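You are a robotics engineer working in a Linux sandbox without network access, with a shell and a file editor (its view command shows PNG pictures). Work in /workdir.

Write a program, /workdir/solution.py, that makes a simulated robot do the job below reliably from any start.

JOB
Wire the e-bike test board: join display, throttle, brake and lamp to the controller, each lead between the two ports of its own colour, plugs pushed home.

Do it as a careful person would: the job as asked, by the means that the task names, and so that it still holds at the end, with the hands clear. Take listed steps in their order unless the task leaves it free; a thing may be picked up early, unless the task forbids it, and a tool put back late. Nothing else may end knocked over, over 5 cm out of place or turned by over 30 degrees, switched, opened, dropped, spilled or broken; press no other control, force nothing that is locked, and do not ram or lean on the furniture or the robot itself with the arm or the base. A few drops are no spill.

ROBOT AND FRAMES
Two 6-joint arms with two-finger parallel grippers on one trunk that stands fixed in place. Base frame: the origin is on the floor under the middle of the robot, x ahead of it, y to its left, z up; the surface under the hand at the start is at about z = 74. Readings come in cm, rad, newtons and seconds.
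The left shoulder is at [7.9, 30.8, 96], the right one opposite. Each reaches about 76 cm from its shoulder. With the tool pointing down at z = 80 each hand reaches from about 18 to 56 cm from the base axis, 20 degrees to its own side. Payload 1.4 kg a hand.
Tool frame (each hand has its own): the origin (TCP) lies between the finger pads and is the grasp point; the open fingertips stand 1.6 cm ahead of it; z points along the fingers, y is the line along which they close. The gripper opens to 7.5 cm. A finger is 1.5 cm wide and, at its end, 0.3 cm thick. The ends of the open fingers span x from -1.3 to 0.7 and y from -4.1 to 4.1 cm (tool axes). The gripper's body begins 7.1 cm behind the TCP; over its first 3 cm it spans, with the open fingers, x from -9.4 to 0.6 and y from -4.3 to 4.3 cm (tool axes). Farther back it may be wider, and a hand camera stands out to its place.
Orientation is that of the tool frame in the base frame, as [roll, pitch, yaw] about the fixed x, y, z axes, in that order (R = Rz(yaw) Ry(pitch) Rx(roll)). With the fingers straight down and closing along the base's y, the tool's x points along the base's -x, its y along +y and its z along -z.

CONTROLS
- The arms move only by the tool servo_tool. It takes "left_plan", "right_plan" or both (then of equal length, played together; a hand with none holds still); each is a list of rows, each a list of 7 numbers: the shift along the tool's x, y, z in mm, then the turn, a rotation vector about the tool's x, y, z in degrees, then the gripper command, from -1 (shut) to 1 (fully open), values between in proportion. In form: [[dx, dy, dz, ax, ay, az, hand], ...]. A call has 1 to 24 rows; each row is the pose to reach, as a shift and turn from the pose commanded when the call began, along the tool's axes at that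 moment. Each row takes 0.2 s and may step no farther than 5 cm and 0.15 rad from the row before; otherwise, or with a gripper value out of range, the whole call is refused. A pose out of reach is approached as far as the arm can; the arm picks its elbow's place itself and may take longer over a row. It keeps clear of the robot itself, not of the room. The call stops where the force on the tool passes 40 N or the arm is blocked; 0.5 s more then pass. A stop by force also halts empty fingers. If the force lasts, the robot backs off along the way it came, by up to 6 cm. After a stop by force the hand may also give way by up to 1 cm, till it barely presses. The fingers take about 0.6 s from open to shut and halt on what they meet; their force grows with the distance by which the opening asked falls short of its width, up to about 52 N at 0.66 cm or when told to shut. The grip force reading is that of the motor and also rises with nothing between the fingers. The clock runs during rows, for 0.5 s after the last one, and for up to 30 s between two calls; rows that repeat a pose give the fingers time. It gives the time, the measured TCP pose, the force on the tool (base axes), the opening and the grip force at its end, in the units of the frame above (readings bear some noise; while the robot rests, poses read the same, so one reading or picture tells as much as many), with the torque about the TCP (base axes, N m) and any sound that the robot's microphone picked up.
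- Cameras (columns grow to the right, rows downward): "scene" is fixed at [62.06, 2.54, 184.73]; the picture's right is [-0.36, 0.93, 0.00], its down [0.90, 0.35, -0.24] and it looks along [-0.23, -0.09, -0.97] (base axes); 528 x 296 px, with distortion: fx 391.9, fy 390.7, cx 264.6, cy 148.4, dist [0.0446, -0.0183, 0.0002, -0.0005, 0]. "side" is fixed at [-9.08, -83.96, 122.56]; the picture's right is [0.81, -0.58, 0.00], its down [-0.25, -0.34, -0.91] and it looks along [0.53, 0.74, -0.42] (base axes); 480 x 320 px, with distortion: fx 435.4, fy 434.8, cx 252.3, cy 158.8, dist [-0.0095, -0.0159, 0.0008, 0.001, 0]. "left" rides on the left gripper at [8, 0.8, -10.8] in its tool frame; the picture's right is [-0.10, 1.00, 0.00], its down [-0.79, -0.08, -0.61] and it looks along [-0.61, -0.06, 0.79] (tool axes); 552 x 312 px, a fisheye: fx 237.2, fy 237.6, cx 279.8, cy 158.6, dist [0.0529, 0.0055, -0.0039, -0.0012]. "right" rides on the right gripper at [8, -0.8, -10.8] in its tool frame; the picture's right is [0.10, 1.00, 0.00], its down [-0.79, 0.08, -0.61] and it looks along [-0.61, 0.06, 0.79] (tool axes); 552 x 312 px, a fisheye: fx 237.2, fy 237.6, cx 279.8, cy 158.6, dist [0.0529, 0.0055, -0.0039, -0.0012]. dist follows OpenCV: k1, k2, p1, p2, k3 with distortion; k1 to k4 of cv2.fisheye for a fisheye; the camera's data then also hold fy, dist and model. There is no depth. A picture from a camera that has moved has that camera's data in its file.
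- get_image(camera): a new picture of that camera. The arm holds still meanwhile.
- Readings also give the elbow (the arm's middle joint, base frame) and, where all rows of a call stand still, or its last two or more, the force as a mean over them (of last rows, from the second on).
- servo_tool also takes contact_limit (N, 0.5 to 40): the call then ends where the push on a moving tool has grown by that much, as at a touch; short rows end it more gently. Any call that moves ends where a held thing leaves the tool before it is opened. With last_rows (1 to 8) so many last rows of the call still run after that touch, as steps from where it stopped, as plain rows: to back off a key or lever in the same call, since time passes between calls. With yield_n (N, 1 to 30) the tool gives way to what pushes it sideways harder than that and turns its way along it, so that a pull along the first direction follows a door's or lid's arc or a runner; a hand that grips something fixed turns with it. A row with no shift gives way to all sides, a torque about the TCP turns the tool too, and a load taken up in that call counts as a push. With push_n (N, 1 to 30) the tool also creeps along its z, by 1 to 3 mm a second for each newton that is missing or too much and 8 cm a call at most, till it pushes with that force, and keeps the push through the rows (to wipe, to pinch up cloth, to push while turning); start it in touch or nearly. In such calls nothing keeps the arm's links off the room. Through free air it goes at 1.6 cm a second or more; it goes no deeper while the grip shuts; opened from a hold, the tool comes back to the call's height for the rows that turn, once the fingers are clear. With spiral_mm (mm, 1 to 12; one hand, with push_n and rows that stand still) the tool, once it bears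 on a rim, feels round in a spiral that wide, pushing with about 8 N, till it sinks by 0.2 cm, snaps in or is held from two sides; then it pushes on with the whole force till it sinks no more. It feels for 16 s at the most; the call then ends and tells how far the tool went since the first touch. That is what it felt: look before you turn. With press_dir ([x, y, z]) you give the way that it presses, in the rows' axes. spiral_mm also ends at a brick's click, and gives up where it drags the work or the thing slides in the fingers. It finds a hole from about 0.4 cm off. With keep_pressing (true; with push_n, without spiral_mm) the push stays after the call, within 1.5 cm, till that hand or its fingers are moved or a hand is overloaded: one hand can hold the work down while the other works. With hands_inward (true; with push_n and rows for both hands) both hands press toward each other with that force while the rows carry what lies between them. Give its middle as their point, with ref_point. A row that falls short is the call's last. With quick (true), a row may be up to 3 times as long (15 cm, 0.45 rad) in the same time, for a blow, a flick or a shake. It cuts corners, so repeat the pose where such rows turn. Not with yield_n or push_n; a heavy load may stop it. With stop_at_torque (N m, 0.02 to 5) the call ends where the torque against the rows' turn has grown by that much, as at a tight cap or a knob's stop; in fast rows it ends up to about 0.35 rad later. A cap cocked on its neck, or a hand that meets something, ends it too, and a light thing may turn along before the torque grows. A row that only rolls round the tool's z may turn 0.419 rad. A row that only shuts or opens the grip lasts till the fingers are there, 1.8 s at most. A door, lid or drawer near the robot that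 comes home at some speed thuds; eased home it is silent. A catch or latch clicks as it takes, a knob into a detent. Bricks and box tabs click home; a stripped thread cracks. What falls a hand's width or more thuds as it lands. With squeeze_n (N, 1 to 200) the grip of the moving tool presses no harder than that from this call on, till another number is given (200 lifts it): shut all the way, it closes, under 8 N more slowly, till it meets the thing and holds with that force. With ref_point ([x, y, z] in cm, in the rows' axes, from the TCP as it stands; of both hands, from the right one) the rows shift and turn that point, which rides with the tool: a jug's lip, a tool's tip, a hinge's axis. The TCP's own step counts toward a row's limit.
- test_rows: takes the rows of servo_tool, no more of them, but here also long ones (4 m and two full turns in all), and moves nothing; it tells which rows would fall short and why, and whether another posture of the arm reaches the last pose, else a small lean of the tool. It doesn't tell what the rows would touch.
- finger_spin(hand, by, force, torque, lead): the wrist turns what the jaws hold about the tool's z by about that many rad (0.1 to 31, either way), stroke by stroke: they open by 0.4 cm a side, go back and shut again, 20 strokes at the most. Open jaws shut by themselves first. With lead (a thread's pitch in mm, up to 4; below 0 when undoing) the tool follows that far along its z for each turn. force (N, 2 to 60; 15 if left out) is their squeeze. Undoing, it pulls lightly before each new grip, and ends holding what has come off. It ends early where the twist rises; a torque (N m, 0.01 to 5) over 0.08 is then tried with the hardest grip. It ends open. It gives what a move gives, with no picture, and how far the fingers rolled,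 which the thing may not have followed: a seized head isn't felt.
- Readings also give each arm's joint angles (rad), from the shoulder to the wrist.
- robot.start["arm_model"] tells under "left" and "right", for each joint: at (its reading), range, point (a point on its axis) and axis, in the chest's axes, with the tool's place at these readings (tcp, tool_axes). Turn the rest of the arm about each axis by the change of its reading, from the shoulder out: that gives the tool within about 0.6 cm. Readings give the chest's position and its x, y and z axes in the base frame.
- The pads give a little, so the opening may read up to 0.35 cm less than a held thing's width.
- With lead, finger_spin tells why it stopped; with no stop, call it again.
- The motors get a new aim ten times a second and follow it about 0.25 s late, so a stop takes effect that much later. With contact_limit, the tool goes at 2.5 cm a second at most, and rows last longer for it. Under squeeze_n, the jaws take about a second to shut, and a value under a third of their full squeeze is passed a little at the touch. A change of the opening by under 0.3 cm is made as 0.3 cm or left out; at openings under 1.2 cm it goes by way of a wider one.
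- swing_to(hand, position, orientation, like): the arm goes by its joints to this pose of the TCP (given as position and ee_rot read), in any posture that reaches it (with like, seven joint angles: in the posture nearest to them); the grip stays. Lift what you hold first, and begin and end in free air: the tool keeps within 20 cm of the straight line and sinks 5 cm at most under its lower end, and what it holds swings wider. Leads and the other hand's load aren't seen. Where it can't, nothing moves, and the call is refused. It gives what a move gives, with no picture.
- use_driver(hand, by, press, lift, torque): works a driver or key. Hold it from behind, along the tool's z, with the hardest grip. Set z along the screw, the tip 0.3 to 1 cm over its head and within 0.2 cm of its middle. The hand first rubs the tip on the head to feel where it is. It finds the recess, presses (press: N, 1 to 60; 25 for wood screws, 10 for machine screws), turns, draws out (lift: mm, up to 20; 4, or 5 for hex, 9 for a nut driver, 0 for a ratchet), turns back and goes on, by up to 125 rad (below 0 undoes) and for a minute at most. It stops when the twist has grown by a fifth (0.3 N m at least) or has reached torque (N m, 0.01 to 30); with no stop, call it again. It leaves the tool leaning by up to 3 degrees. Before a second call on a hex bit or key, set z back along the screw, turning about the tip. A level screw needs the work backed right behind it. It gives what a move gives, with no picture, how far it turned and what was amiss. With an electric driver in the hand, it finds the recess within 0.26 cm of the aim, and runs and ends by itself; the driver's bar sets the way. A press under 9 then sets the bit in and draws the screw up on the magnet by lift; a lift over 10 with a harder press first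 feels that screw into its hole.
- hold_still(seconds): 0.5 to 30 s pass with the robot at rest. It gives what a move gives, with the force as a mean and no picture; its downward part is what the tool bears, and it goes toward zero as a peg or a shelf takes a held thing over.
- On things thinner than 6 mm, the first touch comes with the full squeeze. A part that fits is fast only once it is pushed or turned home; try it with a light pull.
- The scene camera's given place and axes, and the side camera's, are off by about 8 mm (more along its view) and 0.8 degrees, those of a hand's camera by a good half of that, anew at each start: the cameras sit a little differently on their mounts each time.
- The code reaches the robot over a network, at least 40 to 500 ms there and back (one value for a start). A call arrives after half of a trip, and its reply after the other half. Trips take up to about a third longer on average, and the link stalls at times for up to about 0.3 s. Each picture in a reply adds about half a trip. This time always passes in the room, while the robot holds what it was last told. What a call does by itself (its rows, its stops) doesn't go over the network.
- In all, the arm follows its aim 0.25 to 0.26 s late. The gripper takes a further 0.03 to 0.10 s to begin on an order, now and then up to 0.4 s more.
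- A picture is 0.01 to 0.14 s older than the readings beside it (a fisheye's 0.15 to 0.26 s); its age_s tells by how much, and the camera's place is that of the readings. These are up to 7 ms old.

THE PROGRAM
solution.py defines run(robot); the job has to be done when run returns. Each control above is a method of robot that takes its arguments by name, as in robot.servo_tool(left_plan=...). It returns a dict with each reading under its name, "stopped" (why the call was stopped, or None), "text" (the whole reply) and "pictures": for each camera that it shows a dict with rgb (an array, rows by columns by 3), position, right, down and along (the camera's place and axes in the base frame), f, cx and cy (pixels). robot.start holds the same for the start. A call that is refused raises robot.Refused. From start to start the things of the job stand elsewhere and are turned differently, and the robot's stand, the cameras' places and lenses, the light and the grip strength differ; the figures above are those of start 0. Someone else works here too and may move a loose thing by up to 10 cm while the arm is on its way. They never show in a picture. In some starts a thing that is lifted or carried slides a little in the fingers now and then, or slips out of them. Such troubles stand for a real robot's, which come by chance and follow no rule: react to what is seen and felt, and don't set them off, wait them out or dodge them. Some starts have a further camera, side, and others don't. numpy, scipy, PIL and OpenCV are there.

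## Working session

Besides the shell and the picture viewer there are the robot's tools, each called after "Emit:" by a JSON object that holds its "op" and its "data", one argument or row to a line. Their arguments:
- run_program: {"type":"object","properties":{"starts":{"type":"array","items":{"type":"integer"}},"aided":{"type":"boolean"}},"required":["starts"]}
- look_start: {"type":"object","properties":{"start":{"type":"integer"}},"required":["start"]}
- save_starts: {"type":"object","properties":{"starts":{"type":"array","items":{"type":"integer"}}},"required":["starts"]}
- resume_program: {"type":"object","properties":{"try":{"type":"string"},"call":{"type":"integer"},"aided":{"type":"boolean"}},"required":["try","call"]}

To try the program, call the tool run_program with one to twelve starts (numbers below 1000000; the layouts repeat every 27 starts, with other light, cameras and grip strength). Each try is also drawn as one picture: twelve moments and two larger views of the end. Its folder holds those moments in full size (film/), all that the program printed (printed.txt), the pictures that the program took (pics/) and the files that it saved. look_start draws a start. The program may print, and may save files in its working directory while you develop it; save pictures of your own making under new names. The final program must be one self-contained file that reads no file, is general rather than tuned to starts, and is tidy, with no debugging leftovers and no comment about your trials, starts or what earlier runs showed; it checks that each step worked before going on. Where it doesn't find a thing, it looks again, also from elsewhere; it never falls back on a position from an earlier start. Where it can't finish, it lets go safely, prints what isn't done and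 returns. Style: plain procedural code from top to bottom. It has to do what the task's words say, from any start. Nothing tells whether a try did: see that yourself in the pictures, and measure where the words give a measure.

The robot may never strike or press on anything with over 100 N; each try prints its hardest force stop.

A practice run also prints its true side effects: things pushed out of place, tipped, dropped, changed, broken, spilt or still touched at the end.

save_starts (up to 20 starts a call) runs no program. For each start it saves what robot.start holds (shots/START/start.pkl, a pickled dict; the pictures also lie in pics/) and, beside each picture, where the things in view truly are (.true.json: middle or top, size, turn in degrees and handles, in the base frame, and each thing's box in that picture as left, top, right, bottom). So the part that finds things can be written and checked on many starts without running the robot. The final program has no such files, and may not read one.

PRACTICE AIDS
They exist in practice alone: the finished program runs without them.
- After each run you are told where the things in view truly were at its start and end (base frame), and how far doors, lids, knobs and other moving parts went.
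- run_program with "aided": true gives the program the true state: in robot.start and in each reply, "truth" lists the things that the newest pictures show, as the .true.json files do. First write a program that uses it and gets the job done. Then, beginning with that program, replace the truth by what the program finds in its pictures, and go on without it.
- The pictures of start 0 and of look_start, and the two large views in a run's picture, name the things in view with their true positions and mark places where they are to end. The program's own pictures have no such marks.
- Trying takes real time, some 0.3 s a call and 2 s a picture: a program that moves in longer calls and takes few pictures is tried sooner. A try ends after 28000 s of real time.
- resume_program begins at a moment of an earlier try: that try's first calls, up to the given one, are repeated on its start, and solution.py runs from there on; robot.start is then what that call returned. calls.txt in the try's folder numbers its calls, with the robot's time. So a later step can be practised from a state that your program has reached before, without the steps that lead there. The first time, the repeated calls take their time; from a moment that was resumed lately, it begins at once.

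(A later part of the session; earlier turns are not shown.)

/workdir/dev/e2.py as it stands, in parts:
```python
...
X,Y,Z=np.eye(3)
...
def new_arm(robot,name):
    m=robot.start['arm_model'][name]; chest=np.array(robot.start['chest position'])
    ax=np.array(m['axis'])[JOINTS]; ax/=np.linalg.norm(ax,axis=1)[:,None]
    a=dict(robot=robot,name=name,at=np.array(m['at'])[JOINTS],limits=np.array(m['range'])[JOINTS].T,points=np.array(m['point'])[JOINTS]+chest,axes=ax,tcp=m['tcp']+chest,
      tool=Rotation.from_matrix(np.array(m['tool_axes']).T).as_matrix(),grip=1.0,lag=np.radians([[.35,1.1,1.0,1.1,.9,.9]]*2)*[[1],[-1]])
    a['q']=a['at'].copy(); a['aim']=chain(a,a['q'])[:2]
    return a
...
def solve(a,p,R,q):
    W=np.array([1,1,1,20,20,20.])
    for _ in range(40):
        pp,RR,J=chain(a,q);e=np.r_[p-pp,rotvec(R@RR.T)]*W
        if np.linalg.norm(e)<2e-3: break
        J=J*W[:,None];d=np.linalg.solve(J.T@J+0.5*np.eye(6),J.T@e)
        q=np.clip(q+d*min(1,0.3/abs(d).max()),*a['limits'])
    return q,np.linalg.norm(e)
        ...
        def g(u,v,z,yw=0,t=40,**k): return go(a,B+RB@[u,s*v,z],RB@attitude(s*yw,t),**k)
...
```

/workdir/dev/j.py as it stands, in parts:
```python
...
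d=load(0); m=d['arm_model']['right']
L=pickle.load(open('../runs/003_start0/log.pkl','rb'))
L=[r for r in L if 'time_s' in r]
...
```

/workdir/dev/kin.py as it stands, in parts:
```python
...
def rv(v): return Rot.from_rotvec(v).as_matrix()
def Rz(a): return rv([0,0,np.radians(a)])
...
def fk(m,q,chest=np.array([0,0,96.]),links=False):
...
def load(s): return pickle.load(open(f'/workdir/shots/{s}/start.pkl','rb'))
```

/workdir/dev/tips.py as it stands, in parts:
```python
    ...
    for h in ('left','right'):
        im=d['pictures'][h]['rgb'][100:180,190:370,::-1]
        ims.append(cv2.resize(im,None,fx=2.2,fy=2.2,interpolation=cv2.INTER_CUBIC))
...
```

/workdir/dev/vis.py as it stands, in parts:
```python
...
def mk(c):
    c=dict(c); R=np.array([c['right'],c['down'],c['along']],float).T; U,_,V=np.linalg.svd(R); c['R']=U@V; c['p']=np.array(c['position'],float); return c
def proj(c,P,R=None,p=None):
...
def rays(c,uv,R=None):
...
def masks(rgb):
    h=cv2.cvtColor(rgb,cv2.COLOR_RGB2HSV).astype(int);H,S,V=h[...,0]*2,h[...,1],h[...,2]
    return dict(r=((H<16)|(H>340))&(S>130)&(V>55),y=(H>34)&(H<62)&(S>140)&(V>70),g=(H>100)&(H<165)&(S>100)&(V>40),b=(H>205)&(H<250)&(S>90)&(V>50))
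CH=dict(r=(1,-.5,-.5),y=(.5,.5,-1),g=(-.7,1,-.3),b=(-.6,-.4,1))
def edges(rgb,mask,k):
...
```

Emit:
{"op": "run_program", "data": {
  "starts": [3,12,7],
  "aided": true
}}

```text
start 3: the program ran to its end; ended at 164 s after 160 calls; force stops 0; side effects: none; picture: runs/004_start3/film.png
truly, at the start (base frame, cm): green lead middle [46.2, 25.0, 75.5]; green plug middle [49.5, 35.4, 75.9], turned 0.0 degrees; green plug middle [43.0, 35.4, 75.9], turned 0.0 degrees; yellow lead middle [46.1, 2.5, 75.5]; yellow plug middle [49.4, 12.9, 75.9], turned 0.0 degrees; yellow plug middle [42.9, 12.9, 75.9], turned 0.0 degrees; red lead middle [46.1, -13.5, 75.5]; red plug middle [49.2, -23.9, 75.9], turned 180.0 degrees; red plug middle [42.7, -23.8, 75.9], turned 180.0 degrees; blue lead middle [46.0, -35.9, 75.5]; blue plug middle [49.1, -46.4, 75.9], turned 180.0 degrees; blue plug middle [42.6, -46.3, 75.9], turned 180.0 degrees; e-bike test board middle [45.3, -5.5, 81.9], turned -90.0 degrees; derailleur leaflet middle [73.9, -28.0, 87.3], turned -90.0 degrees; carton leaflet middle [73.9, 18.0, 87.3], turned -90.0 degrees
truly, at the end (base frame, cm): green lead middle [46.2, 25.0, 75.5]; green plug middle [49.5, 35.4, 75.9], turned 0.0 degrees; green plug middle [43.0, 35.4, 75.9], turned 0.0 degrees; yellow lead middle [46.1, 2.5, 75.5]; yellow plug middle [49.4, 12.9, 75.9], turned 0.0 degrees; yellow plug middle [42.9, 12.9, 75.9], turned 0.0 degrees; red lead middle [46.1, -13.5, 75.5]; red plug middle [49.2, -23.9, 75.9], turned 180.0 degrees; red plug middle [42.7, -23.8, 75.9], turned 180.0 degrees; blue lead middle [46.0, -35.9, 75.5]; blue plug middle [49.1, -46.4, 75.9], turned 180.0 degrees; blue plug middle [42.6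, -46.3, 75.9], turned 180.0 degrees; e-bike test board middle [45.3, -5.5, 81.9], turned -90.0 degrees; carton leaflet middle [73.9, 18.0, 87.3], turned -90.0 degrees; derailleur leaflet middle [73.9, -28.0, 87.3], turned -90.0 degrees
0.  ] dq [ -2.96   6.13 -10.49   3.94  -1.09  -1.98] err [ 0.25  0.34 -0.57  0.5   0.22  0.25] pos [ 0.02 -0.2   0.04] 
0.5 qc-q [-0.05  0.65 -1.08  0.42 -0.17 -0.23] F [-5.2, -2.7, -0.1] [0.06, -0.07, -0.03] [ 0.24 -0.07  0.11] Jt x [-0.17 -0.15 -0.34 -0.2   0.05 -0.  ] None
1 qc-q [-0.32  1.43 -1.15  0.92 -0.34 -0.45] F [-5.5, -2.3, 1.3] [0.03, -0.08, 0.02] [0.92 0.18 0.72] Jt x [-0.17 -0.15 -0.34 -0.2   0.05 -0.  ] None
1.5 qc-q [-0.53  1.36 -1.35  0.68 -0.44 -0.67] F [-5.9, -2.6, 1.3] [0.04, -0.12, -0.07] [1.11 0.22 0.48] Jt x [-0.17 -0.15 -0.34 -0.2   0.05 -0.  ] None
2 qc-q [-0.67  1.35 -1.58 -0.34 -0.37 -0.76] F [-7.9, -2.8, 2.3] [0.01, -0.08, -0.02] [1.15 0.17 0.22] Jt x [-0.17 -0.15 -0.34 -0.2   0.05 -0.  ] None
2.5 qc-q [-0.7   1.12 -1.65 -1.23 -0.13 -0.8 ] F [-8.2, -2.1, 1.4] [0.03, -0.09, -0.1] [ 1.2   0.12 -0.22] Jt x [-0.17 -0.15 -0.34 -0.2   0.05 -0.  ] None
3 qc-q [-0.89  1.13 -1.93 -2.05  0.12 -0.89] F [-9.5, -1.6, 2.0] [0.04, -0.08, -0.08] [ 1.23  0.15 -0.46] Jt x [-0.17 -0.15 -0.34 -0.2   0.05 -0.  ] None
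3.5 qc-q [-1.02  1.49 -1.99 -3.42  0.14 -0.91] F [-11.8, -3.3, 3.4] [0.06, -0.24, -0.1] [ 1.23  0.14 -0.46] Jt x [-0.17 -0.15 -0.34 -0.2   0.05 -0.  ] None
4 qc-q [-1.26  1.92 -2.03 -4.84  0.11 -0.88] F [-13.9, -2.1, 5.2] [0.11, -0.31, -0.12] [ 1.23  0.12 -0.44] Jt x [-0.17 -0.15 -0.34 -0.2   0.05 -0.  ] None
4.5 qc-q [-1.38  2.36 -2.38 -5.89  0.19 -0.9 ] F [-15.6, -2.6, 6.5] [0.06, -0.33, -0.11] [ 1.23  0.1  -0.42] Jt x [-0.17 -0.15 -0.34 -0.2   0.05 -0.  ] None
2 qc-q [-0.27 -0.89  0.49 -2.23  0.72  0.04] F [3.1, 2.0, -0.5] [-0.04, 0.05, 0.03] [ 1.19  0.11 -0.9 ] Jt x [-0.17 -0.15 -0.34 -0.2   0.05 -0.  ] None
-3 qc-q [ 0.08 -1.56  0.59 -1.22  0.7   0.57] F [4.0, 2.0, -3.2] [-0.01, 0.1, 0.07] [-3.53 -0.16 -1.21] Jt x [-0.17 -0.15 -0.34 -0.2   0.05 -0.  ] None
time_s: 164.3
left_position: [37.51, 29.65, 92.19]
left_ee_rot: [3.14, 0.447, -3.137]
left_force: [-0.8, 0.3, -1.5]
left_torque: [0.01, -0.01, 0.02]
left_finger_gap: 7.5
left_finger_force: 0.1
left_joint angles: [0.014, -0.047, 0.0, 2.122, 0.62, 1.58, 0.017]
left_elbow: [6.81, 30.0, 122.4]
right_position: [31.6, -30.25, 92.61]
right_ee_rot: [-3.128, 0.414, 3.108]
right_force: [1.8, 1.5, 0.7]
right_torque: [-0.02, -0.1, -0.07]
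right_finger_gap: 0.0
right_finger_force: 39.8
right_joint angles: [0.003, -0.257, 0.0, 2.274, 0.712, 1.599, 0.033]
right_elbow: [1.3, -29.98, 121.5]
chest position: [-0.01, 0.01, 96.02]
chest axes: [[1.0, -0.0001, 0.0], [0.0001, 1.0, 0.0], [0.0, 0.0, 1.0]]

start 12: the program ran to its end; ended at 197 s after 160 calls; force stops 0; side effects: none; picture: runs/004_start12/film.png
truly, at the start (base frame, cm): green lead middle [40.0, 30.2, 75.5]; green plug middle [43.4, 40.6, 75.9], turned -1.0 degrees; green plug middle [36.9, 40.6, 75.9], turned -1.0 degrees; yellow lead middle [39.7, 7.7, 75.5]; yellow plug middle [43.1, 18.1, 75.9], turned -1.0 degrees; yellow plug middle [36.6, 18.2, 75.9], turned -1.0 degrees; red lead middle [39.5, -8.3, 75.5]; red plug middle [42.7, -18.7, 75.9], turned 179.0 degrees; red plug middle [36.2, -18.6, 75.9], turned 179.0 degrees; blue lead middle [39.3, -30.7, 75.5]; blue plug middle [42.4, -41.2, 75.9], turned 179.0 degrees; blue plug middle [35.9, -41.1, 75.9], turned 179.0 degrees; e-bike test board middle [38.9, -0.2, 81.9], turned -91.0 degrees; carton leaflet middle [68.9, 23.0, 87.3], turned -90.0 degrees; derailleur leaflet middle [68.9, -23.0, 87.3], turned -90.0 degrees
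truly, at the end (base frame, cm): green lead middle [40.0, 30.2, 75.5]; green plug middle [43.4, 40.6, 75.9], turned -1.0 degrees; green plug middle [36.9, 40.7, 75.9], turned -1.0 degrees; yellow lead middle [39.7, 7.7, 75.5]; yellow plug middle [43.1, 18.1, 75.9], turned -1.0 degrees; yellow plug middle [36.6, 18.2, 75.9], turned -1.0 degrees; red lead middle [39.5, -8.3, 75.5]; red plug middle [42.7, -18.7, 75.9], turned 179.0 degrees; red plug middle [36.2, -18.6, 75.9], turned 179.0 degrees; blue lead middle [39.3, -30.7, 75.5]; blue plug middle [42.4, -41.2, 75.9], turned 179.0 degrees; blue plug middle [35.9, -41.1, 75.9], turned 179.0 degrees; e-bike test board middle [38.9, -0.2, 81.9], turned -91.0 degrees; derailleur leaflet middle [68.9, -23.0, 87.3], turned -90.0 degrees; carton leaflet middle [68.9, 23.0, 87.3], turned -90.0 degrees
80.  ] dq [-4.09  5.21 -8.29  1.96 -1.77 -3.66] err [ 0.21  0.23 -0.32  0.13  0.12 -0.05] pos [-0.01 -0.14  0.06] 
0.5 qc-q [-0.38  0.66 -0.99  0.24 -0.24 -0.39] F [-3.8, -2.2, -0.1] [0.03, -0.01, -0.03] [ 0.07 -0.09  0.04] Jt x [-0.23 -0.13 -0.31 -0.18  0.08  0.  ] None
1 qc-q [-0.46  1.2  -1.02  0.56 -0.48 -0.65] F [-5.2, -2.7, 1.1] [0.03, -0.07, -0.07] [0.78 0.16 0.57] Jt x [-0.23 -0.13 -0.31 -0.18  0.08  0.  ] None
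1.5 qc-q [-0.59  1.18 -1.41  0.49 -0.61 -0.62] F [-6.7, -3.8, 1.0] [0.0, -0.06, -0.08] [ 1.   -0.01  0.35] Jt x [-0.23 -0.13 -0.31 -0.18  0.08  0.  ] None
2 qc-q [-0.71  1.17 -1.71 -0.08 -0.44 -0.7 ] F [-6.6, -1.8, 1.6] [0.02, -0.07, -0.07] [ 1.05 -0.07  0.02] Jt x [-0.23 -0.13 -0.31 -0.18  0.08  0.  ] None
2.5 qc-q [-1.    1.57 -1.68 -1.61 -0.38 -0.77] F [-9.2, -3.4, 2.4] [0.04, -0.18, -0.1] [ 1.06 -0.15  0.05] Jt x [-0.23 -0.13 -0.31 -0.18  0.08  0.  ] None
3 qc-q [-1.22  1.91 -1.95 -2.66 -0.09 -0.71] F [-11.1, -3.0, 4.3] [0.05, -0.21, -0.1] [ 1.07 -0.19  0.05] Jt x [-0.23 -0.13 -0.31 -0.18  0.08  0.  ] None
3.5 qc-q [-1.49  2.21 -2.08 -3.92 -0.02 -0.7 ] F [-12.7, -3.2, 6.4] [0.07, -0.3, -0.08] [ 1.09 -0.23  0.06] Jt x [-0.23 -0.13 -0.31 -0.18  0.08  0.  ] None
4 qc-q [-1.64  2.62 -2.22 -5.12  0.05 -0.75] F [-15.7, -4.9, 7.9] [0.08, -0.33, -0.1] [ 1.1  -0.26  0.06] Jt x [-0.23 -0.13 -0.31 -0.18  0.08  0.  ] None
4.5 qc-q [-1.95  2.93 -2.38 -6.23  0.35 -0.67] F [-16.9, -3.6, 8.9] [0.07, -0.39, -0.13] [ 1.11 -0.28  0.06] Jt x [-0.23 -0.13 -0.31 -0.18  0.08  0.  ] None
2 qc-q [-0.31  0.48  0.41 -3.29  1.23  0.79] F [0.2, 1.0, 4.7] [0.0, -0.05, 0.08] [ 1.03 -0.1  -0.07] Jt x [-0.23 -0.13 -0.31 -0.18  0.08  0.  ] None
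-3 qc-q [ 0.12 -0.89  0.06 -0.75  1.15  0.77] F [3.9, 3.5, -1.7] [-0.03, 0.06, 0.09] [-3.54 -0.14 -0.82] Jt x [-0.23 -0.13 -0.31 -0.18  0.08  0.  ] None
time_s: 197.3
left_position: [31.44, 34.93, 92.32]
left_ee_rot: [3.14, 0.447, 3.129]
left_force: [-1.5, -0.8, 0.1]
left_torque: [0.04, -0.02, 0.01]
left_finger_gap: 7.49
left_finger_force: 0.1
left_joint angles: [-0.22, -0.267, 0.0, 2.3, 0.672, 1.473, -0.209]
left_elbow: [1.09, 28.9, 121.49]
right_position: [31.69, -30.45, 92.75]
right_ee_rot: [-3.115, 0.421, 3.098]
right_force: [0.3, 0.9, 1.3]
right_torque: [-0.03, -0.11, -0.11]
right_finger_gap: 0.0
right_finger_force: 40.0
right_joint angles: [0.005, -0.26, 0.0, 2.272, 0.712, 1.618, 0.045]
right_elbow: [1.2, -30.0, 121.5]
chest position: [-0.0, 0.02, 95.99]
chest axes: [[1.0, -0.0001, 0.0], [0.0001, 1.0, 0.0], [0.0, 0.0, 1.0]]

start 7: the program ran to its end; ended at 186 s after 160 calls; force stops 0; side effects: none; picture: runs/004_start7/film.png
truly, at the start (base frame, cm): green lead middle [43.2, 25.7, 75.5]; green plug middle [46.3, 36.1, 75.9], turned 0.0 degrees; green plug middle [39.8, 36.1, 75.9], turned 0.0 degrees; yellow lead middle [43.2, 3.2, 75.5]; yellow plug middle [46.4, 13.6, 75.9], turned 0.0 degrees; yellow plug middle [39.9, 13.6, 75.9], turned 0.0 degrees; red lead middle [43.3, -12.8, 75.5]; red plug middle [46.6, -23.1, 75.9], turned -180.0 degrees; red plug middle [40.1, -23.1, 75.9], turned -180.0 degrees; blue lead middle [43.4, -35.2, 75.5]; blue plug middle [46.7, -45.6, 75.9], turned -180.0 degrees; blue plug middle [40.2, -45.6, 75.9], turned -180.0 degrees; e-bike test board middle [42.5, -4.8, 81.9], turned -90.0 degrees
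truly, at the end (base frame, cm): green lead middle [43.2, 25.7, 75.5]; green plug middle [46.4, 36.1, 75.9], turned 0.0 degrees; green plug middle [39.9, 36.1, 75.9], turned 0.0 degrees; yellow lead middle [43.2, 3.2, 75.5]; yellow plug middle [46.4, 13.6, 75.9], turned 0.0 degrees; yellow plug middle [39.9, 13.6, 75.9], turned 0.0 degrees; red lead middle [43.3, -12.8, 75.5]; red plug middle [46.6, -23.1, 75.9], turned -180.0 degrees; red plug middle [40.1, -23.1, 75.9], turned -180.0 degrees; blue lead middle [43.4, -35.2, 75.5]; blue plug middle [46.7, -45.6, 75.9], turned -180.0 degrees; blue plug middle [40.2, -45.6, 75.9], turned -180.0 degrees; e-bike test board middle [42.5, -4.8, 81.9], turned -90.0 degrees; carton leaflet middle [73.9, 18.0, 87.3], turned -90.0 degrees; derailleur leaflet middle [73.9, -28.0, 87.3], turned -90.0 degrees
dq [-3.02  6.11 -9.67  3.04 -1.22 -2.09] err [ 0.19  0.21 -0.16  0.12  0.27  0.03] pos [ 0.05 -0.11  0.05] 
0.5 qc-q [-0.04  0.68 -1.27  0.57 -0.19 -0.15] F [-3.6, -1.4, 1.0] [0.03, -0.03, -0.04] [ 0.12 -0.23 -0.04] Jt x [-0.18 -0.14 -0.34 -0.19  0.06  0.  ] None
1 qc-q [-0.24  1.41 -1.46  1.04 -0.27 -0.42] F [-4.4, -1.0, 1.0] [0.04, -0.08, -0.04] [0.8  0.05 0.51] Jt x [-0.18 -0.14 -0.34 -0.19  0.06  0.  ] None
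1.5 qc-q [-0.43  1.24 -1.45  0.1  -0.46 -0.62] F [-7.4, -1.7, 1.7] [0.05, -0.09, -0.06] [0.89 0.02 0.21] Jt x [-0.18 -0.14 -0.34 -0.19  0.06  0.  ] None
2 qc-q [-0.68  1.71 -1.85 -0.78 -0.41 -0.64] F [-8.7, -2.8, 3.0] [0.02, -0.14, -0.07] [ 0.89 -0.01  0.2 ] Jt x [-0.18 -0.14 -0.34 -0.19  0.06  0.  ] None
2.5 qc-q [-0.86  2.12 -1.98 -2.1  -0.42 -0.71] F [-10.9, -2.6, 5.4] [0.0, -0.26, -0.13] [ 0.91 -0.05  0.2 ] Jt x [-0.18 -0.14 -0.34 -0.19  0.06  0.  ] None
3 qc-q [-1.03  2.48 -2.14 -3.46 -0.19 -0.6 ] F [-12.9, -3.0, 6.1] [0.0, -0.26, -0.09] [ 0.91 -0.09  0.2 ] Jt x [-0.18 -0.14 -0.34 -0.19  0.06  0.  ] None
3.5 qc-q [-1.2   2.8  -1.97 -5.09 -0.08 -0.55] F [-15.1, -2.1, 7.8] [0.07, -0.34, -0.1] [ 0.92 -0.1   0.2 ] Jt x [-0.18 -0.14 -0.34 -0.19  0.06  0.  ] None
4 qc-q [-1.42  2.95 -1.82 -6.77  0.1  -0.61] F [-16.8, -3.6, 10.1] [0.03, -0.37, -0.12] [ 0.92 -0.13  0.19] Jt x [-0.18 -0.14 -0.34 -0.19  0.06  0.  ] None
4.5 qc-q [-1.58  3.34 -2.16 -7.68 -0.07 -0.71] F [-18.4, -2.3, 10.6] [0.03, -0.41, -0.14] [ 0.92 -0.15  0.19] Jt x [-0.18 -0.14 -0.34 -0.19  0.06  0.  ] None
2 qc-q [-0.33  0.9   0.9  -5.02  0.79  0.34] F [-2.4, 1.4, 7.0] [-0.03, -0.09, 0.01] [ 0.91 -0.05  0.23] Jt x [-0.18 -0.14 -0.34 -0.19  0.06  0.  ] None
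-3 qc-q [ 0.1  -1.37  0.78 -1.35  0.97  0.68] F [3.3, 2.1, -2.1] [0.0, 0.09, 0.1] [-3.37 -0.07 -0.88] Jt x [-0.18 -0.14 -0.34 -0.19  0.06  0.  ] None
time_s: 186.4
left_position: [34.79, 30.29, 92.44]
left_ee_rot: [3.14, 0.45, -3.141]
left_force: [-0.8, 0.3, 0.9]
left_torque: [-0.02, -0.01, 0.03]
left_finger_gap: 7.5
left_finger_force: 0.1
left_joint angles: [-0.01, -0.161, 0.0, 2.213, 0.637, 1.569, -0.009]
left_elbow: [3.81, 30.02, 122.11]
right_position: [31.65, -30.39, 92.68]
right_ee_rot: [-3.121, 0.417, 3.107]
right_force: [0.4, 1.4, 0.7]
right_torque: [-0.03, -0.09, -0.06]
right_finger_gap: 0.0
right_finger_force: 43.3
right_joint angles: [0.002, -0.258, 0.0, 2.274, 0.709, 1.607, 0.033]
right_elbow: [1.2, -30.01, 121.49]
chest position: [-0.02, -0.0, 96.01]
chest axes: [[1.0, -0.0001, 0.0], [0.0001, 1.0, 0.0], [0.0, 0.0, 1.0]]
```

```bash
cd /workdir; sed -n 2,38p runs/004_start12/printed.txt | cut -c1-170; grep lag -A1 runs/004_start*/printed.txt; grep unreach runs/004_start*/printed.txt
```

```text
l 3.1 [27. 40. 95.] dq [-56.37 -28.86  32.49 -21.3   -8.18 -54.13] err [ 0.03 -0.35  0.2  -0.32 -0.29 -0.38] pos [-0.07  0.03 -0.04] 
r 6.3 [ 27. -40.  95.] dq [-56.03 -27.82  31.29 -21.35  -9.48 -53.85] err [ 0.35 -0.19 -0.25  0.08 -0.2   0.06] pos [-0.12 -0.16 -0.15] 
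l 8.8 [29.34 24.92 90.  ] dq [ 41.16  -1.96  14.04 -19.07  14.13  37.15] err [ 0.03 -0.41  0.18 -0.16  0.03  0.25] pos [-0.08  0.05 -0.13] 
l 11.7 [29.11 11.92 90.  ] dq [ 28.03  15.14 -12.86   2.36  10.68  26.66] err [-0.27 -0.1   0.21 -0.22 -0.15 -0.04] pos [-0.04 -0.12  0.05] 
l 14.1 [33.11 11.85 84.  ] dq [ -1.77   8.04  10.75 -27.89   5.15  -4.23] err [-0.05  0.48 -0.31 -0.34  0.39  0.18] pos [-0.31  0.05  0.  ] 
l 16.5 [39.09 10.75 81.  ] dq [ -3.91  13.95  -5.57 -14.45   0.99  -5.07] err [-0.01  0.31 -0.19  0.16 -0.04  0.14] pos [-0.01  0.02  0.12] 
l 18.6 [42.09 10.7  80.  ] dq [-2.91  6.09 -5.7  -1.02 -1.69 -2.41] err [-0.1   0.13 -0.32  0.58  0.03  0.06] pos [ 0.03 -0.1   0.02] 
l 21.1 [41.97  3.7  80.  ] dq [  8.63   7.19 -12.93   9.18   4.88   7.93] err [ 0.15  0.37 -0.21  0.47 -0.05  0.08] pos [ 0.18 -0.01  0.21] 
l 24.1 [36.04  7.8  86.  ] dq [  3.   -10.61  -3.9   36.58   8.29  37.06] err [ 0.08 -0.42  0.52 -0.43 -0.19 -0.07] pos [ 0.09  0.03 -0.06] 
l 27.1 [37.21 17.78 84.  ] dq [-13.6   -0.01   4.8    6.05   1.3   19.63] err [-0.31 -0.42 -0.13 -0.43  0.09 -0.37] pos [-0.35 -0.01 -0.29] 
l 31.3 [39.28 21.75 81.  ] dq [-14.51 -11.25  30.63 -59.61 -24.45 -78.39] err [-0.01 -0.13 -0.08 -0.42 -0.04 -0.19] pos [-0.22  0.04 -0.22] 
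l 33.5 [42.28 21.69 80.  ] dq [-1.62  6.95 -6.3  -1.5  -1.05 -1.46] err [-0.13 -0.16  0.4   0.1   0.04 -0.08] pos [ 0.24 -0.15  0.1 ] 
l 36.2 [42.49 33.69 80.  ] dq [-23.36  -1.25   2.25  -1.28 -14.82 -18.  ] err [ 0.25  0.06 -0.45  0.44 -0.04 -0.07] pos [-0.21  0.17 -0.16] 
l 39.8 [37.56 37.78 84.  ] dq [  1.86 -13.26   1.36  18.24  28.79  37.48] err [ 0.2   0.31 -0.13  0.14  0.14  0.24] pos [0.02 0.04 0.09] 
l 42.8 [37.56 37.78 84.  ] dq [  4.61   9.39 -13.73  23.98  14.56  36.92] err [-0.03  0.11 -0.04  0.09  0.12  0.25] pos [-0.04 -0.03  0.  ] 
l 48.8 [37.42 29.78 84.  ] dq [ -6.63 -11.11  15.75 -23.5  -61.58 -99.32] err [ 0.19 -0.45 -0.06  0.11  0.13  0.09] pos [-0.04  0.07 -0.17] 
l 51.8 [39.42 29.75 81.  ] dq [  8.5    7.03   3.23 -17.56  23.55  31.38] err [-0.09  0.16 -0.04  0.32  0.06  0.15] pos [ 0.12 -0.05  0.12] 
l 53.8 [41.42 29.71 81.  ] dq [-0.04  3.76 -4.71  1.39  0.09  0.19] err [ 0.07  0.26 -0.01  0.18 -0.54 -0.38] pos [0.1  0.12 0.18] 
l 55.7 [41.42 29.71 81.  ] dq [ 0.07  0.26 -0.    0.18 -0.54 -0.38] err [ 0.07 -0.03 -0.   -0.11  0.2   0.08] pos [-0.12 -0.04 -0.12] 
l 57.7 [41.43 29.91 81.  ] dq [-0.33 -0.02 -0.02 -0.1  -0.06 -0.24] err [-0.05 -0.02 -0.02 -0.1  -0.06 -0.01] pos [-0.12 -0.06 -0.11] 
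l 59.7 [41.43 30.11 81.  ] dq [-0.45 -0.01 -0.03 -0.09 -0.32 -0.32] err [ 0.12 -0.01 -0.03 -0.09  0.14  0.25] pos [-0.13  0.05 -0.11] 
l 61.7 [41.43 29.91 81.  ] dq [ 0.52 -0.02 -0.01 -0.1   0.4   0.57] err [ 0.12 -0.02 -0.01  0.07  0.34 -0.12] pos [-0.03 -0.04 -0.06] 
l 63.6 [41.42 29.71 81.  ] dq [ 0.53 -0.03 -0.    0.07  0.6   0.19] err [-0.04 -0.03 -0.   -0.22 -0.14 -0.21] pos [-0.14 -0.02 -0.13] 
l 65.6 [41.42 29.71 81.2 ] dq [-0.04 -0.46 -0.15  0.35 -0.14 -0.21] err [-0.04 -0.    0.03 -0.22 -0.02  0.08] pos [-0.03 -0.01  0.  ] 
l 67.6 [41.42 29.71 81.4 ] dq [-0.04 -0.43 -0.12  0.35 -0.02  0.08] err [-0.04 -0.31 -0.12  0.24 -0.02  0.02] pos [-0.03 -0.04 -0.17] 
l 69.5 [41.42 29.71 81.2 ] dq [-0.04  0.12  0.02 -0.33 -0.02  0.02] err [-0.04  0.12  0.02  0.47 -0.02  0.08] pos [ 0.25 -0.    0.18] 
l 71.5 [41.42 29.71 81.  ] dq [-0.04  0.55  0.16 -0.1  -0.02  0.08] err [-0.04 -0.25 -0.01  0.01 -0.02  0.08] pos [-0.08 -0.02 -0.13] 
l 73.5 [41.72 29.71 81.  ] dq [-0.03  0.27 -0.72  0.19 -0.02  0.08] err [ 0.08  0.27 -0.14  0.19 -0.02  0.08] pos [-0.01  0.02  0.08] 
l 75.5 [42.02 29.7  81.  ] dq [ 0.09  0.8  -0.86  0.39 -0.02  0.09] err [-0.14 -0.01 -0.06  0.04 -0.13 -0.08] pos [ 0.01 -0.06 -0.02] 
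l 77.5 [41.72 29.71 81.  ] dq [-0.15 -0.53  0.66 -0.15 -0.13 -0.09] err [-0.03 -0.13 -0.32  0.08 -0.02  0.03] pos [-0.25 -0.06 -0.23] 
l 79.5 [41.42 29.71 81.  ] dq [-0.04 -0.65  0.39 -0.11 -0.02  0.02] err [-0.04  0.15 -0.24  0.18 -0.02  0.02] pos [-0.03 -0.    0.01] 
l 81.4 [41.42 29.71 80.  ] dq [-0.04  2.37  0.4  -2.68 -0.02  0.02] err [-0.04 -0.15 -0.11 -0.27 -0.02  0.02] pos [-0.22 -0.   -0.19] 
l 83.4 [41.42 29.71 80.  ] dq [-0.04 -0.15 -0.11 -0.27 -0.02  0.02] err [-0.16 -0.15  0.29  0.02 -0.02 -0.1 ] pos [ 0.14 -0.09  0.04] 
l 85.6 [41.42 29.71 81.  ] dq [-0.16 -2.37 -0.35  2.88 -0.02 -0.1 ] err [ 0.07  0.26  0.56 -0.22 -0.02  0.02] pos [0.38 0.05 0.41] 
l 87.5 [41.42 29.71 81.  ] dq [ 0.07  0.26  0.56 -0.22 -0.02  0.02] err [ 0.07  0.03 -0.01  0.3  -0.02  0.02] pos [0.08 0.01 0.04] 
lag [[ 0.45  0.99  0.42  1.14  0.95  0.81]
 [-0.37 -1.3  -0.83 -0.68 -0.81 -0.76]]
runs/004_start12/printed.txt:lag [[ 0.45  0.99  0.42  1.14  0.95  0.81]
runs/004_start12/printed.txt- [-0.37 -1.3  -0.83 -0.68 -0.81 -0.76]]
--
runs/004_start12/printed.txt:lag [[ 0.64  1.19  0.45  0.61  0.98  0.82]
runs/004_start12/printed.txt- [-0.63 -0.88 -0.95 -1.13 -1.05 -0.85]]
--
runs/004_start3/printed.txt:lag [[ 0.62  1.18  0.47  1.13  0.72  0.93]
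runs/004_start3/printed.txt- [-0.86 -1.38 -1.   -1.12 -0.61 -1.02]]
--
runs/004_start3/printed.txt:lag [[ 0.72  1.19  0.64  1.24  0.78  0.93]
runs/004_start3/printed.txt- [-0.64 -1.31 -1.06 -1.32 -0.73 -0.94]]
--
runs/004_start7/printed.txt:lag [[ 0.44  1.09  0.4   1.24  0.96  0.69]
runs/004_start7/printed.txt- [-0.37 -1.35 -1.05 -1.13 -0.71 -0.77]]
--
runs/004_start7/printed.txt:lag [[ 0.64  1.01  0.54  1.19  0.87  0.8 ]
runs/004_start7/printed.txt- [-0.53 -1.45 -1.13 -0.75 -0.97 -0.71]]
```

```bash
cd /workdir; cat > dev/fitviews.py <<'EOF'
from vis import *
import sys
np.set_printoptions(precision=2,suppress=True,linewidth=200)
PC='brbrygyg'; PORTS=np.array([[8.55,v,78.2] for v in (-34.6,-22.6,-11.13,-3.71,3.71,11.13,22.6,34.6)])
PL=[('g',4,40.9,1),('g',-2.5,40.9,1),('y',4,18.4,1),('y',-2.5,18.4,1),('r',4,-18.4,-1),('r',-2.5,-18.4,-1),('b',4,-40.9,-1),('b',-2.5,-40.9,-1)]
ANG=np.linspace(0,2*np.pi,32,endpoint=False);RING=np.stack([0*ANG,np.cos(ANG),np.sin(ANG)],1)
def samp(im,uv): return map_coordinates(im,[uv[...,1],uv[...,0]],order=1,cval=0)
def rim(c,R,o,i,M,S):
    k=PC[i];P=PORTS[i];d=P-o
    if d[0]/np.linalg.norm(d)<0.3: return
    ctr=proj(c,P,R,o)
    if not(8<ctr[0]<544 and 8<ctr[1]<304): return
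    m=M[k].astype(np.float32); pin=proj(c,P+RING*1.0,R,o);pout=proj(c,P+RING*1.65,R,o)
    sh=np.stack(np.meshgrid(np.arange(-S,S+1.),np.arange(-S,S+1.)),-1).reshape(-1,1,2)
    sc=(samp(m,pin+sh)*(1-samp(m,pout+sh))*(samp(c['V'],pout+sh)<110)).mean(1)
    if sc.max()<0.45: return
    w=np.maximum(sc-sc.max()+.05,0);s=(sh[:,0]*w[:,None]).sum(0)/w.sum()
    E=proj(c,P+RING*1.3,R,o);T=np.roll(E,-1,0)-np.roll(E,1,0);N=np.stack([T[:,1],-T[:,0]],1);N/=np.linalg.norm(N,axis=1)[:,None];N*=np.sign(((E-ctr)*N).sum(1))[:,None]
    ch=c['rgb'].astype(np.float32)@np.array(CH[k],np.float32);t=np.arange(-3,3.1,.5)
    v=samp(ch,(E+s)[:,None]+t[:,None]*N[:,None]);g=v[:,:-2]-v[:,2:];w=np.maximum(g-0.4*g.max(1,keepdims=True),0)+1e-9;off=(w*t[1:-1]).sum(1)/w.sum(1)
    ok=(samp(m,pin+s)>.5)&(samp(m,pout+s)<.3)&(abs(off)<1.6)
    return ((E+s+off[:,None]*N)[ok],N[ok],(P+RING*1.3)[ok]) if ok.sum()>10 else None
ST=np.linspace(0,1,7);PROF=[.75,.72,.65,.64,.66,.72,.75]
def plugres(o,D,C,a):
    t0=D@(C-o); t=t0[:,None]+np.linspace(-2,2,41); X=o+t[...,None]*D[:,None]-C
    s=X@a; r=np.sqrt(np.maximum((X*X).sum(-1)-s*s,0));cr=0.15
    dr=r-np.interp((s+1.4)/3,ST,PROF)+cr; ds=np.maximum(-1.4-s,s-1.6)+cr
    return (np.hypot(np.maximum(dr,0),np.maximum(ds,0))+np.minimum(np.maximum(dr,ds),0)-cr).min(1)/t0*237
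for run in sys.argv[1:]:
    L=pickle.load(open(run+'/log.pkl','rb'));_,B,yaw,st=L[0];RB=Rz(yaw);out=[];cor={}
    for kind,h,q,r in L[1:]:
        if kind=='move': qc=q;rr=r;continue
        c=mk(r['pictures'][h]);R0=RB.T@c['R'];o0=RB.T@(c['p']-B);M=masks(c['rgb']);c['V']=c['rgb'].max(2).astype(np.float32)
        first=h not in cor; e=cor.get(h,np.zeros(6)).copy()
        for S in ([22,8,3] if first else [10,3]):
            R=R0@rv(e[:3]);o=o0+R0@e[3:]
            obs=[x for x in (rim(c,R,o,i,M,S) for i in range(8)) if x]
            pl=[]
            if S==3:
              for k,u,v,sg in PL:
                P=np.array([u,v,75.95]);uv=proj(c,P,R,o);dist=np.linalg.norm(P-o)
                if dist>32 or not(30<uv[0]<520 and 15<uv[1]<125): continue
                yy,xx=np.mgrid[:312,:552];E,N=edges(c['rgb'],M[k]&(np.hypot(xx-uv[0],yy-uv[1])<237*2.6/dist),k)
                if len(E)<10: continue
                D=rays(c,E,np.eye(3));ok=abs(plugres(o,D@R.T,P,np.array([0,sg,0.])))<3
                if ok.sum()>20: pl.append((D[ok],P,np.array([0,sg,0.])))
            e0=e.copy()
            def f(e):
                R=R0@rv(e[:3]);o=o0+R0@e[3:]
                return np.concatenate([((proj(c,P,R,o)-E)*N).sum(1) for E,N,P in obs]+[plugres(o,D@R.T,P,a) for D,P,a in pl]+[(e-e0)*np.array([20,20,20,.5,.5,.5])*(1 if S>3 else .3)])
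            s=least_squares(f,e,loss='soft_l1' if S>3 else 'cauchy',f_scale=.5);e=s.x
        if len(obs)>=2: cor[h]=e
        out.append(dict(h=h,q=q,qc=qc,R0=R0,o0=o0,e=e,H=s.jac.T@s.jac,n=(len(obs),len(pl)),F=rr[h+'_force'],rms=np.median(abs(s.fun))))
    pickle.dump((out,B,yaw,st['arm_model']),open(run+'/views.pkl','wb'))
EOF
cd dev; time python3 fitviews.py ../runs/004_start3 ../runs/004_start12 ../runs/004_start7; cat > showv.py <<'EOF'
from vis import *
import sys
np.set_printoptions(precision=2,suppress=True,linewidth=200)
out,B,yaw,am=pickle.load(open(sys.argv[1]+'/views.pkl','rb'))
for o in out:
    if o['h']!='right': continue
    Rc=np.array([[.098,.995,0],[-.79,.08,-.61],[-.61,.06,.79]]).T; t=Rc.T@(-np.array([8,-.8,-10.8]));e=o['e']
    print(o['n'],'%.2f'%o['rms'],Rc@np.degrees(e[:3]),Rc@(e[3:]+rv(e[:3])@t-t))
EOF
python3 showv.py ../runs/004_start12
```

```text
(7, 2) 0.12 [-0.53  0.22  1.9 ] [-0.19 -0.11  0.99]
(7, 1) 0.10 [0.43 0.36 1.77] [-0.3  -0.34  1.04]
(8, 2) 0.14 [0.23 0.58 1.25] [-0.3  -0.25  1.05]
(6, 2) 0.16 [0.13 0.71 1.24] [-0.33 -0.32  1.07]
(7, 2) 0.19 [0.06 0.76 1.32] [-0.32 -0.3   1.06]
(7, 1) 0.11 [0.39 0.19 1.29] [-0.4  -0.51  1.2 ]
(6, 2) 0.14 [0.72 0.11 1.44] [-0.65 -0.37  1.24]
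(3, 2) 0.15 [0.31 0.09 1.57] [-0.74 -0.18  1.19]
(6, 3) 0.23 [-0.46  0.65  1.52] [-0.3  -0.14  1.02]
(6, 3) 0.23 [-0.42  0.55  1.66] [-0.35 -0.23  1.05]
(4, 3) 0.18 [-0.81  0.39  2.21] [-0.33  0.02  0.96]
(2, 2) 0.11 [-0.44  0.86  1.98] [-0.37 -0.04  1.06]
(1, 2) 0.14 [-0.54  1.49  1.47] [-0.64 -0.22  1.15]
(4, 3) 0.18 [-0.95 -0.24  2.25] [-0.34  0.22  0.91]
(5, 4) 0.16 [-0.64  0.52  2.12] [-0.33 -0.1   0.98]
(5, 4) 0.15 [-0.65  0.53  2.15] [-0.33 -0.15  0.97]
(5, 4) 0.15 [-0.64  0.56  2.08] [-0.34 -0.08  0.97]
(5, 4) 0.17 [-0.76  0.58  1.97] [-0.31  0.02  0.98]
(5, 4) 0.17 [-0.74  0.55  2.04] [-0.33 -0.02  0.96]
(5, 4) 0.16 [-0.65  0.55  2.05] [-0.33 -0.04  0.96]
(5, 4) 0.16 [-0.75  0.58  2.04] [-0.32 -0.05  0.97]
(5, 4) 0.17 [-0.66  0.55  2.11] [-0.31 -0.1   0.97]
(5, 4) 0.17 [-0.71  0.59  2.03] [-0.31 -0.04  0.96]
(5, 4) 0.15 [-0.72  0.57  2.  ] [-0.31 -0.04  0.98]
(5, 4) 0.16 [-0.71  0.59  2.04] [-0.31 -0.06  0.96]
(5, 4) 0.16 [-0.74  0.6   2.01] [-0.31 -0.03  0.97]
(5, 4) 0.17 [-0.75  0.58  2.  ] [-0.31 -0.01  0.96]
(5, 4) 0.17 [-0.69  0.59  2.07] [-0.34 -0.07  0.97]
(5, 4) 0.15 [-0.72  0.58  2.01] [-0.31 -0.04  0.97]
(4, 4) 0.15 [-0.79  0.64  2.01] [-0.33 -0.03  1.03]
(5, 4) 0.18 [-0.75  0.61  1.98] [-0.32  0.02  0.97]
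(5, 4) 0.15 [-0.68  0.54  2.06] [-0.33 -0.06  0.95]
(5, 4) 0.16 [-0.72  0.56  2.03] [-0.31 -0.04  0.96]
(6, 1) 0.13 [0.16 0.33 1.24] [-0.29 -0.29  1.07]
(5, 1) 0.11 [0.19 0.24 1.26] [-0.32 -0.25  1.02]
(5, 1) 0.11 [0.19 0.34 1.27] [-0.31 -0.24  1.02]
(5, 1) 0.12 [0.15 0.4  1.3 ] [-0.29 -0.22  1.  ]
(5, 1) 0.11 [0.13 0.44 1.27] [-0.27 -0.21  0.99]
(5, 1) 0.11 [0.08 0.46 1.29] [-0.27 -0.19  0.96]
(5, 1) 0.10 [0.05 0.49 1.26] [-0.25 -0.16  0.95]
(5, 1) 0.11 [0.04 0.53 1.26] [-0.23 -0.16  0.91]
(5, 1) 0.13 [0.02 0.54 1.24] [-0.22 -0.12  0.88]
(5, 1) 0.11 [0.1 0.5 1.2] [-0.24 -0.24  1.01]
(7, 2) 0.17 [0.23 0.99 1.22] [-0.3  -0.43  1.17]
real	0m27.826s
user	0m25.092s
sys	0m0.673s
```

```bash
cd /workdir/dev; cat > model.py <<'EOF'
from vis import *
import sys
np.set_printoptions(precision=2,suppress=True,linewidth=220)
idx=[0,1,3,4,5,6]
for run in sys.argv[1:]:
  out,B,yaw,am=pickle.load(open(run+'/views.pkl','rb'));RB=Rz(yaw)
  for h in ('left','right'):
    m=am[h];O=[o for o in out if o['h']==h][:20];pre=[]
    for o in O:
        q=np.zeros(7);q[idx]=o['q'];p,R,P,A=fk(m,q,links=True)
        J=np.array([np.r_[np.cross(A[i],p-P[i]),A[i]] for i in idx]).T
        com=[(P[1]+P[3])/2,(P[3]+P[4])/2,P[5],(P[6]+p)/2];mass=[1.4,1.0,.7,.7];first=[0,0,1,2,3,3]
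        g=np.array([sum(A[i]@np.cross(c-P[i],[0,0,-ms*9.8])/100 for c,ms in list(zip(com,mass))[f:]) for i,f in zip(idx,first)])
        pre.append((p,R,J,g,np.clip((o['qc']-o['q'])/.01,-1,1)))
    def res(x,use,raw=False):
        r=[]
        for o,(p,R,J,g,sg) in zip(O,pre):
            d=J@(x[:6]*use[0]+x[6:12]*g*use[1]+x[22:28]*np.sin(o['q']*2)*use[2]+x[28:34]*np.cos(o['q']*2)*use[2])
            d=d+np.r_[R@x[12:15],R@x[15:18]]
            oc=RB@o['o0']+B;Rc=RB@o['R0']
            dc=d[:3]+np.cross(d[3:],oc-p)+x[18:21]+np.cross([0,0,x[21]],oc-B);w=d[3:]+[0,0,x[21]]
            e=np.r_[Rc.T@w,Rc.T@dc]-o['e']
            C=np.linalg.inv(o['H'])*.3**2+np.diag([.002]*3+[.05]*3)**2
            r.append(np.r_[np.degrees(e[:3]),e[3:]] if raw else np.linalg.solve(np.linalg.cholesky(C),e))
        if raw: return np.array(r)
        return np.r_[np.concatenate(r),x/np.r_[[.03]*6,[.004]*6,[.7]*3,[.04]*3,[.1,.1,.05,.003],[.01]*12]]
    for use in [(0,0,0),(1,0,0),(1,1,0),(1,1,1)]:
        s=least_squares(res,np.zeros(34),args=(use,));x=s.x
        print(run[-7:],h,use,'cost %.0f'%s.cost,res(x,use,True).std(0),*(['dq',np.degrees(x[:6]),'g',np.degrees(x[6:12]),'t',x[12:15],np.degrees(x[15:18])] if use==(1,1,0) else []))
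EOF
python3 model.py ../runs/004_start3 ../runs/004_start12 ../runs/004_start7
```

```text
_start3 left (0, 0, 0) cost 772 [0.44 0.47 0.82 0.15 0.19 0.06]
_start3 left (1, 0, 0) cost 162 [0.31 0.16 0.24 0.08 0.13 0.04]
_start3 left (1, 1, 0) cost 131 [0.32 0.15 0.18 0.08 0.1  0.04] dq [ 0.75 -1.29 -0.26 -1.85  1.32 -0.63] g [-0.    0.09  0.14  0.53  0.14  0.  ] t [-0.05  0.47  0.58] [-0.31 -0.54  0.74]
_start3 left (1, 1, 1) cost 114 [0.31 0.19 0.18 0.08 0.09 0.03]
_start3 right (0, 0, 0) cost 437 [0.42 0.33 0.59 0.16 0.11 0.08]
_start3 right (1, 0, 0) cost 85 [0.24 0.23 0.16 0.09 0.08 0.05]
_start3 right (1, 1, 0) cost 81 [0.22 0.23 0.15 0.09 0.07 0.05] dq [ 0.22 -0.74 -0.14 -0.97 -0.08  0.41] g [-0.    0.04  0.01  0.24  0.19  0.  ] t [0.23 0.58 0.3 ] [-0.51 -0.28  0.26]
_start3 right (1, 1, 1) cost 68 [0.21 0.24 0.13 0.09 0.07 0.05]
start12 left (0, 0, 0) cost 773 [0.75 0.17 0.61 0.14 0.07 0.09]
start12 left (1, 0, 0) cost 118 [0.27 0.12 0.19 0.06 0.1  0.03]
start12 left (1, 1, 0) cost 101 [0.25 0.12 0.16 0.05 0.09 0.03] dq [-0.14 -0.49 -0.77  1.46  0.82  0.55] g [0.   0.04 0.12 0.65 0.26 0.  ] t [ 0.09 -0.41  1.12] [-0.16 -0.29 -0.65]
start12 left (1, 1, 1) cost 88 [0.23 0.1  0.16 0.05 0.07 0.03]
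start12 right (0, 0, 0) cost 416 [0.34 0.27 0.54 0.12 0.09 0.07]
start12 right (1, 0, 0) cost 149 [0.28 0.22 0.31 0.08 0.1  0.04]
start12 right (1, 1, 0) cost 124 [0.29 0.22 0.26 0.08 0.08 0.03] dq [-0.53 -0.69 -0.83  0.62 -0.67  0.62] g [-0.    0.08  0.21  0.53  0.07  0.  ] t [-0.6   0.04  1.04] [-0.22 -0.54  1.06]
start12 right (1, 1, 1) cost 114 [0.28 0.21 0.25 0.08 0.07 0.03]
_start7 left (0, 0, 0) cost 429 [0.51 0.22 0.41 0.13 0.15 0.07]
_start7 left (1, 0, 0) cost 211 [0.35 0.17 0.33 0.06 0.15 0.04]
_start7 left (1, 1, 0) cost 159 [0.37 0.16 0.26 0.05 0.11 0.03] dq [-0.01 -1.15 -0.7  -0.19  0.66 -0.07] g [0.   0.08 0.31 0.78 0.2  0.  ] t [-0.19 -0.08  1.  ] [-0.49 -0.07  0.19]
_start7 left (1, 1, 1) cost 141 [0.35 0.14 0.25 0.06 0.1  0.02]
_start7 right (0, 0, 0) cost 1853 [0.67 0.32 1.13 0.35 0.04 0.18]
_start7 right (1, 0, 0) cost 150 [0.22 0.16 0.24 0.07 0.06 0.05]
_start7 right (1, 1, 0) cost 138 [0.2  0.16 0.21 0.07 0.05 0.05] dq [-0.59 -0.71  0.25  1.74  0.29 -0.05] g [-0.    0.03  0.12  0.61  0.13  0.  ] t [-0.25  0.18  0.46] [-0.05 -0.51 -0.24]
_start7 right (1, 1, 1) cost 122 [0.19 0.15 0.2  0.08 0.04 0.05]
```

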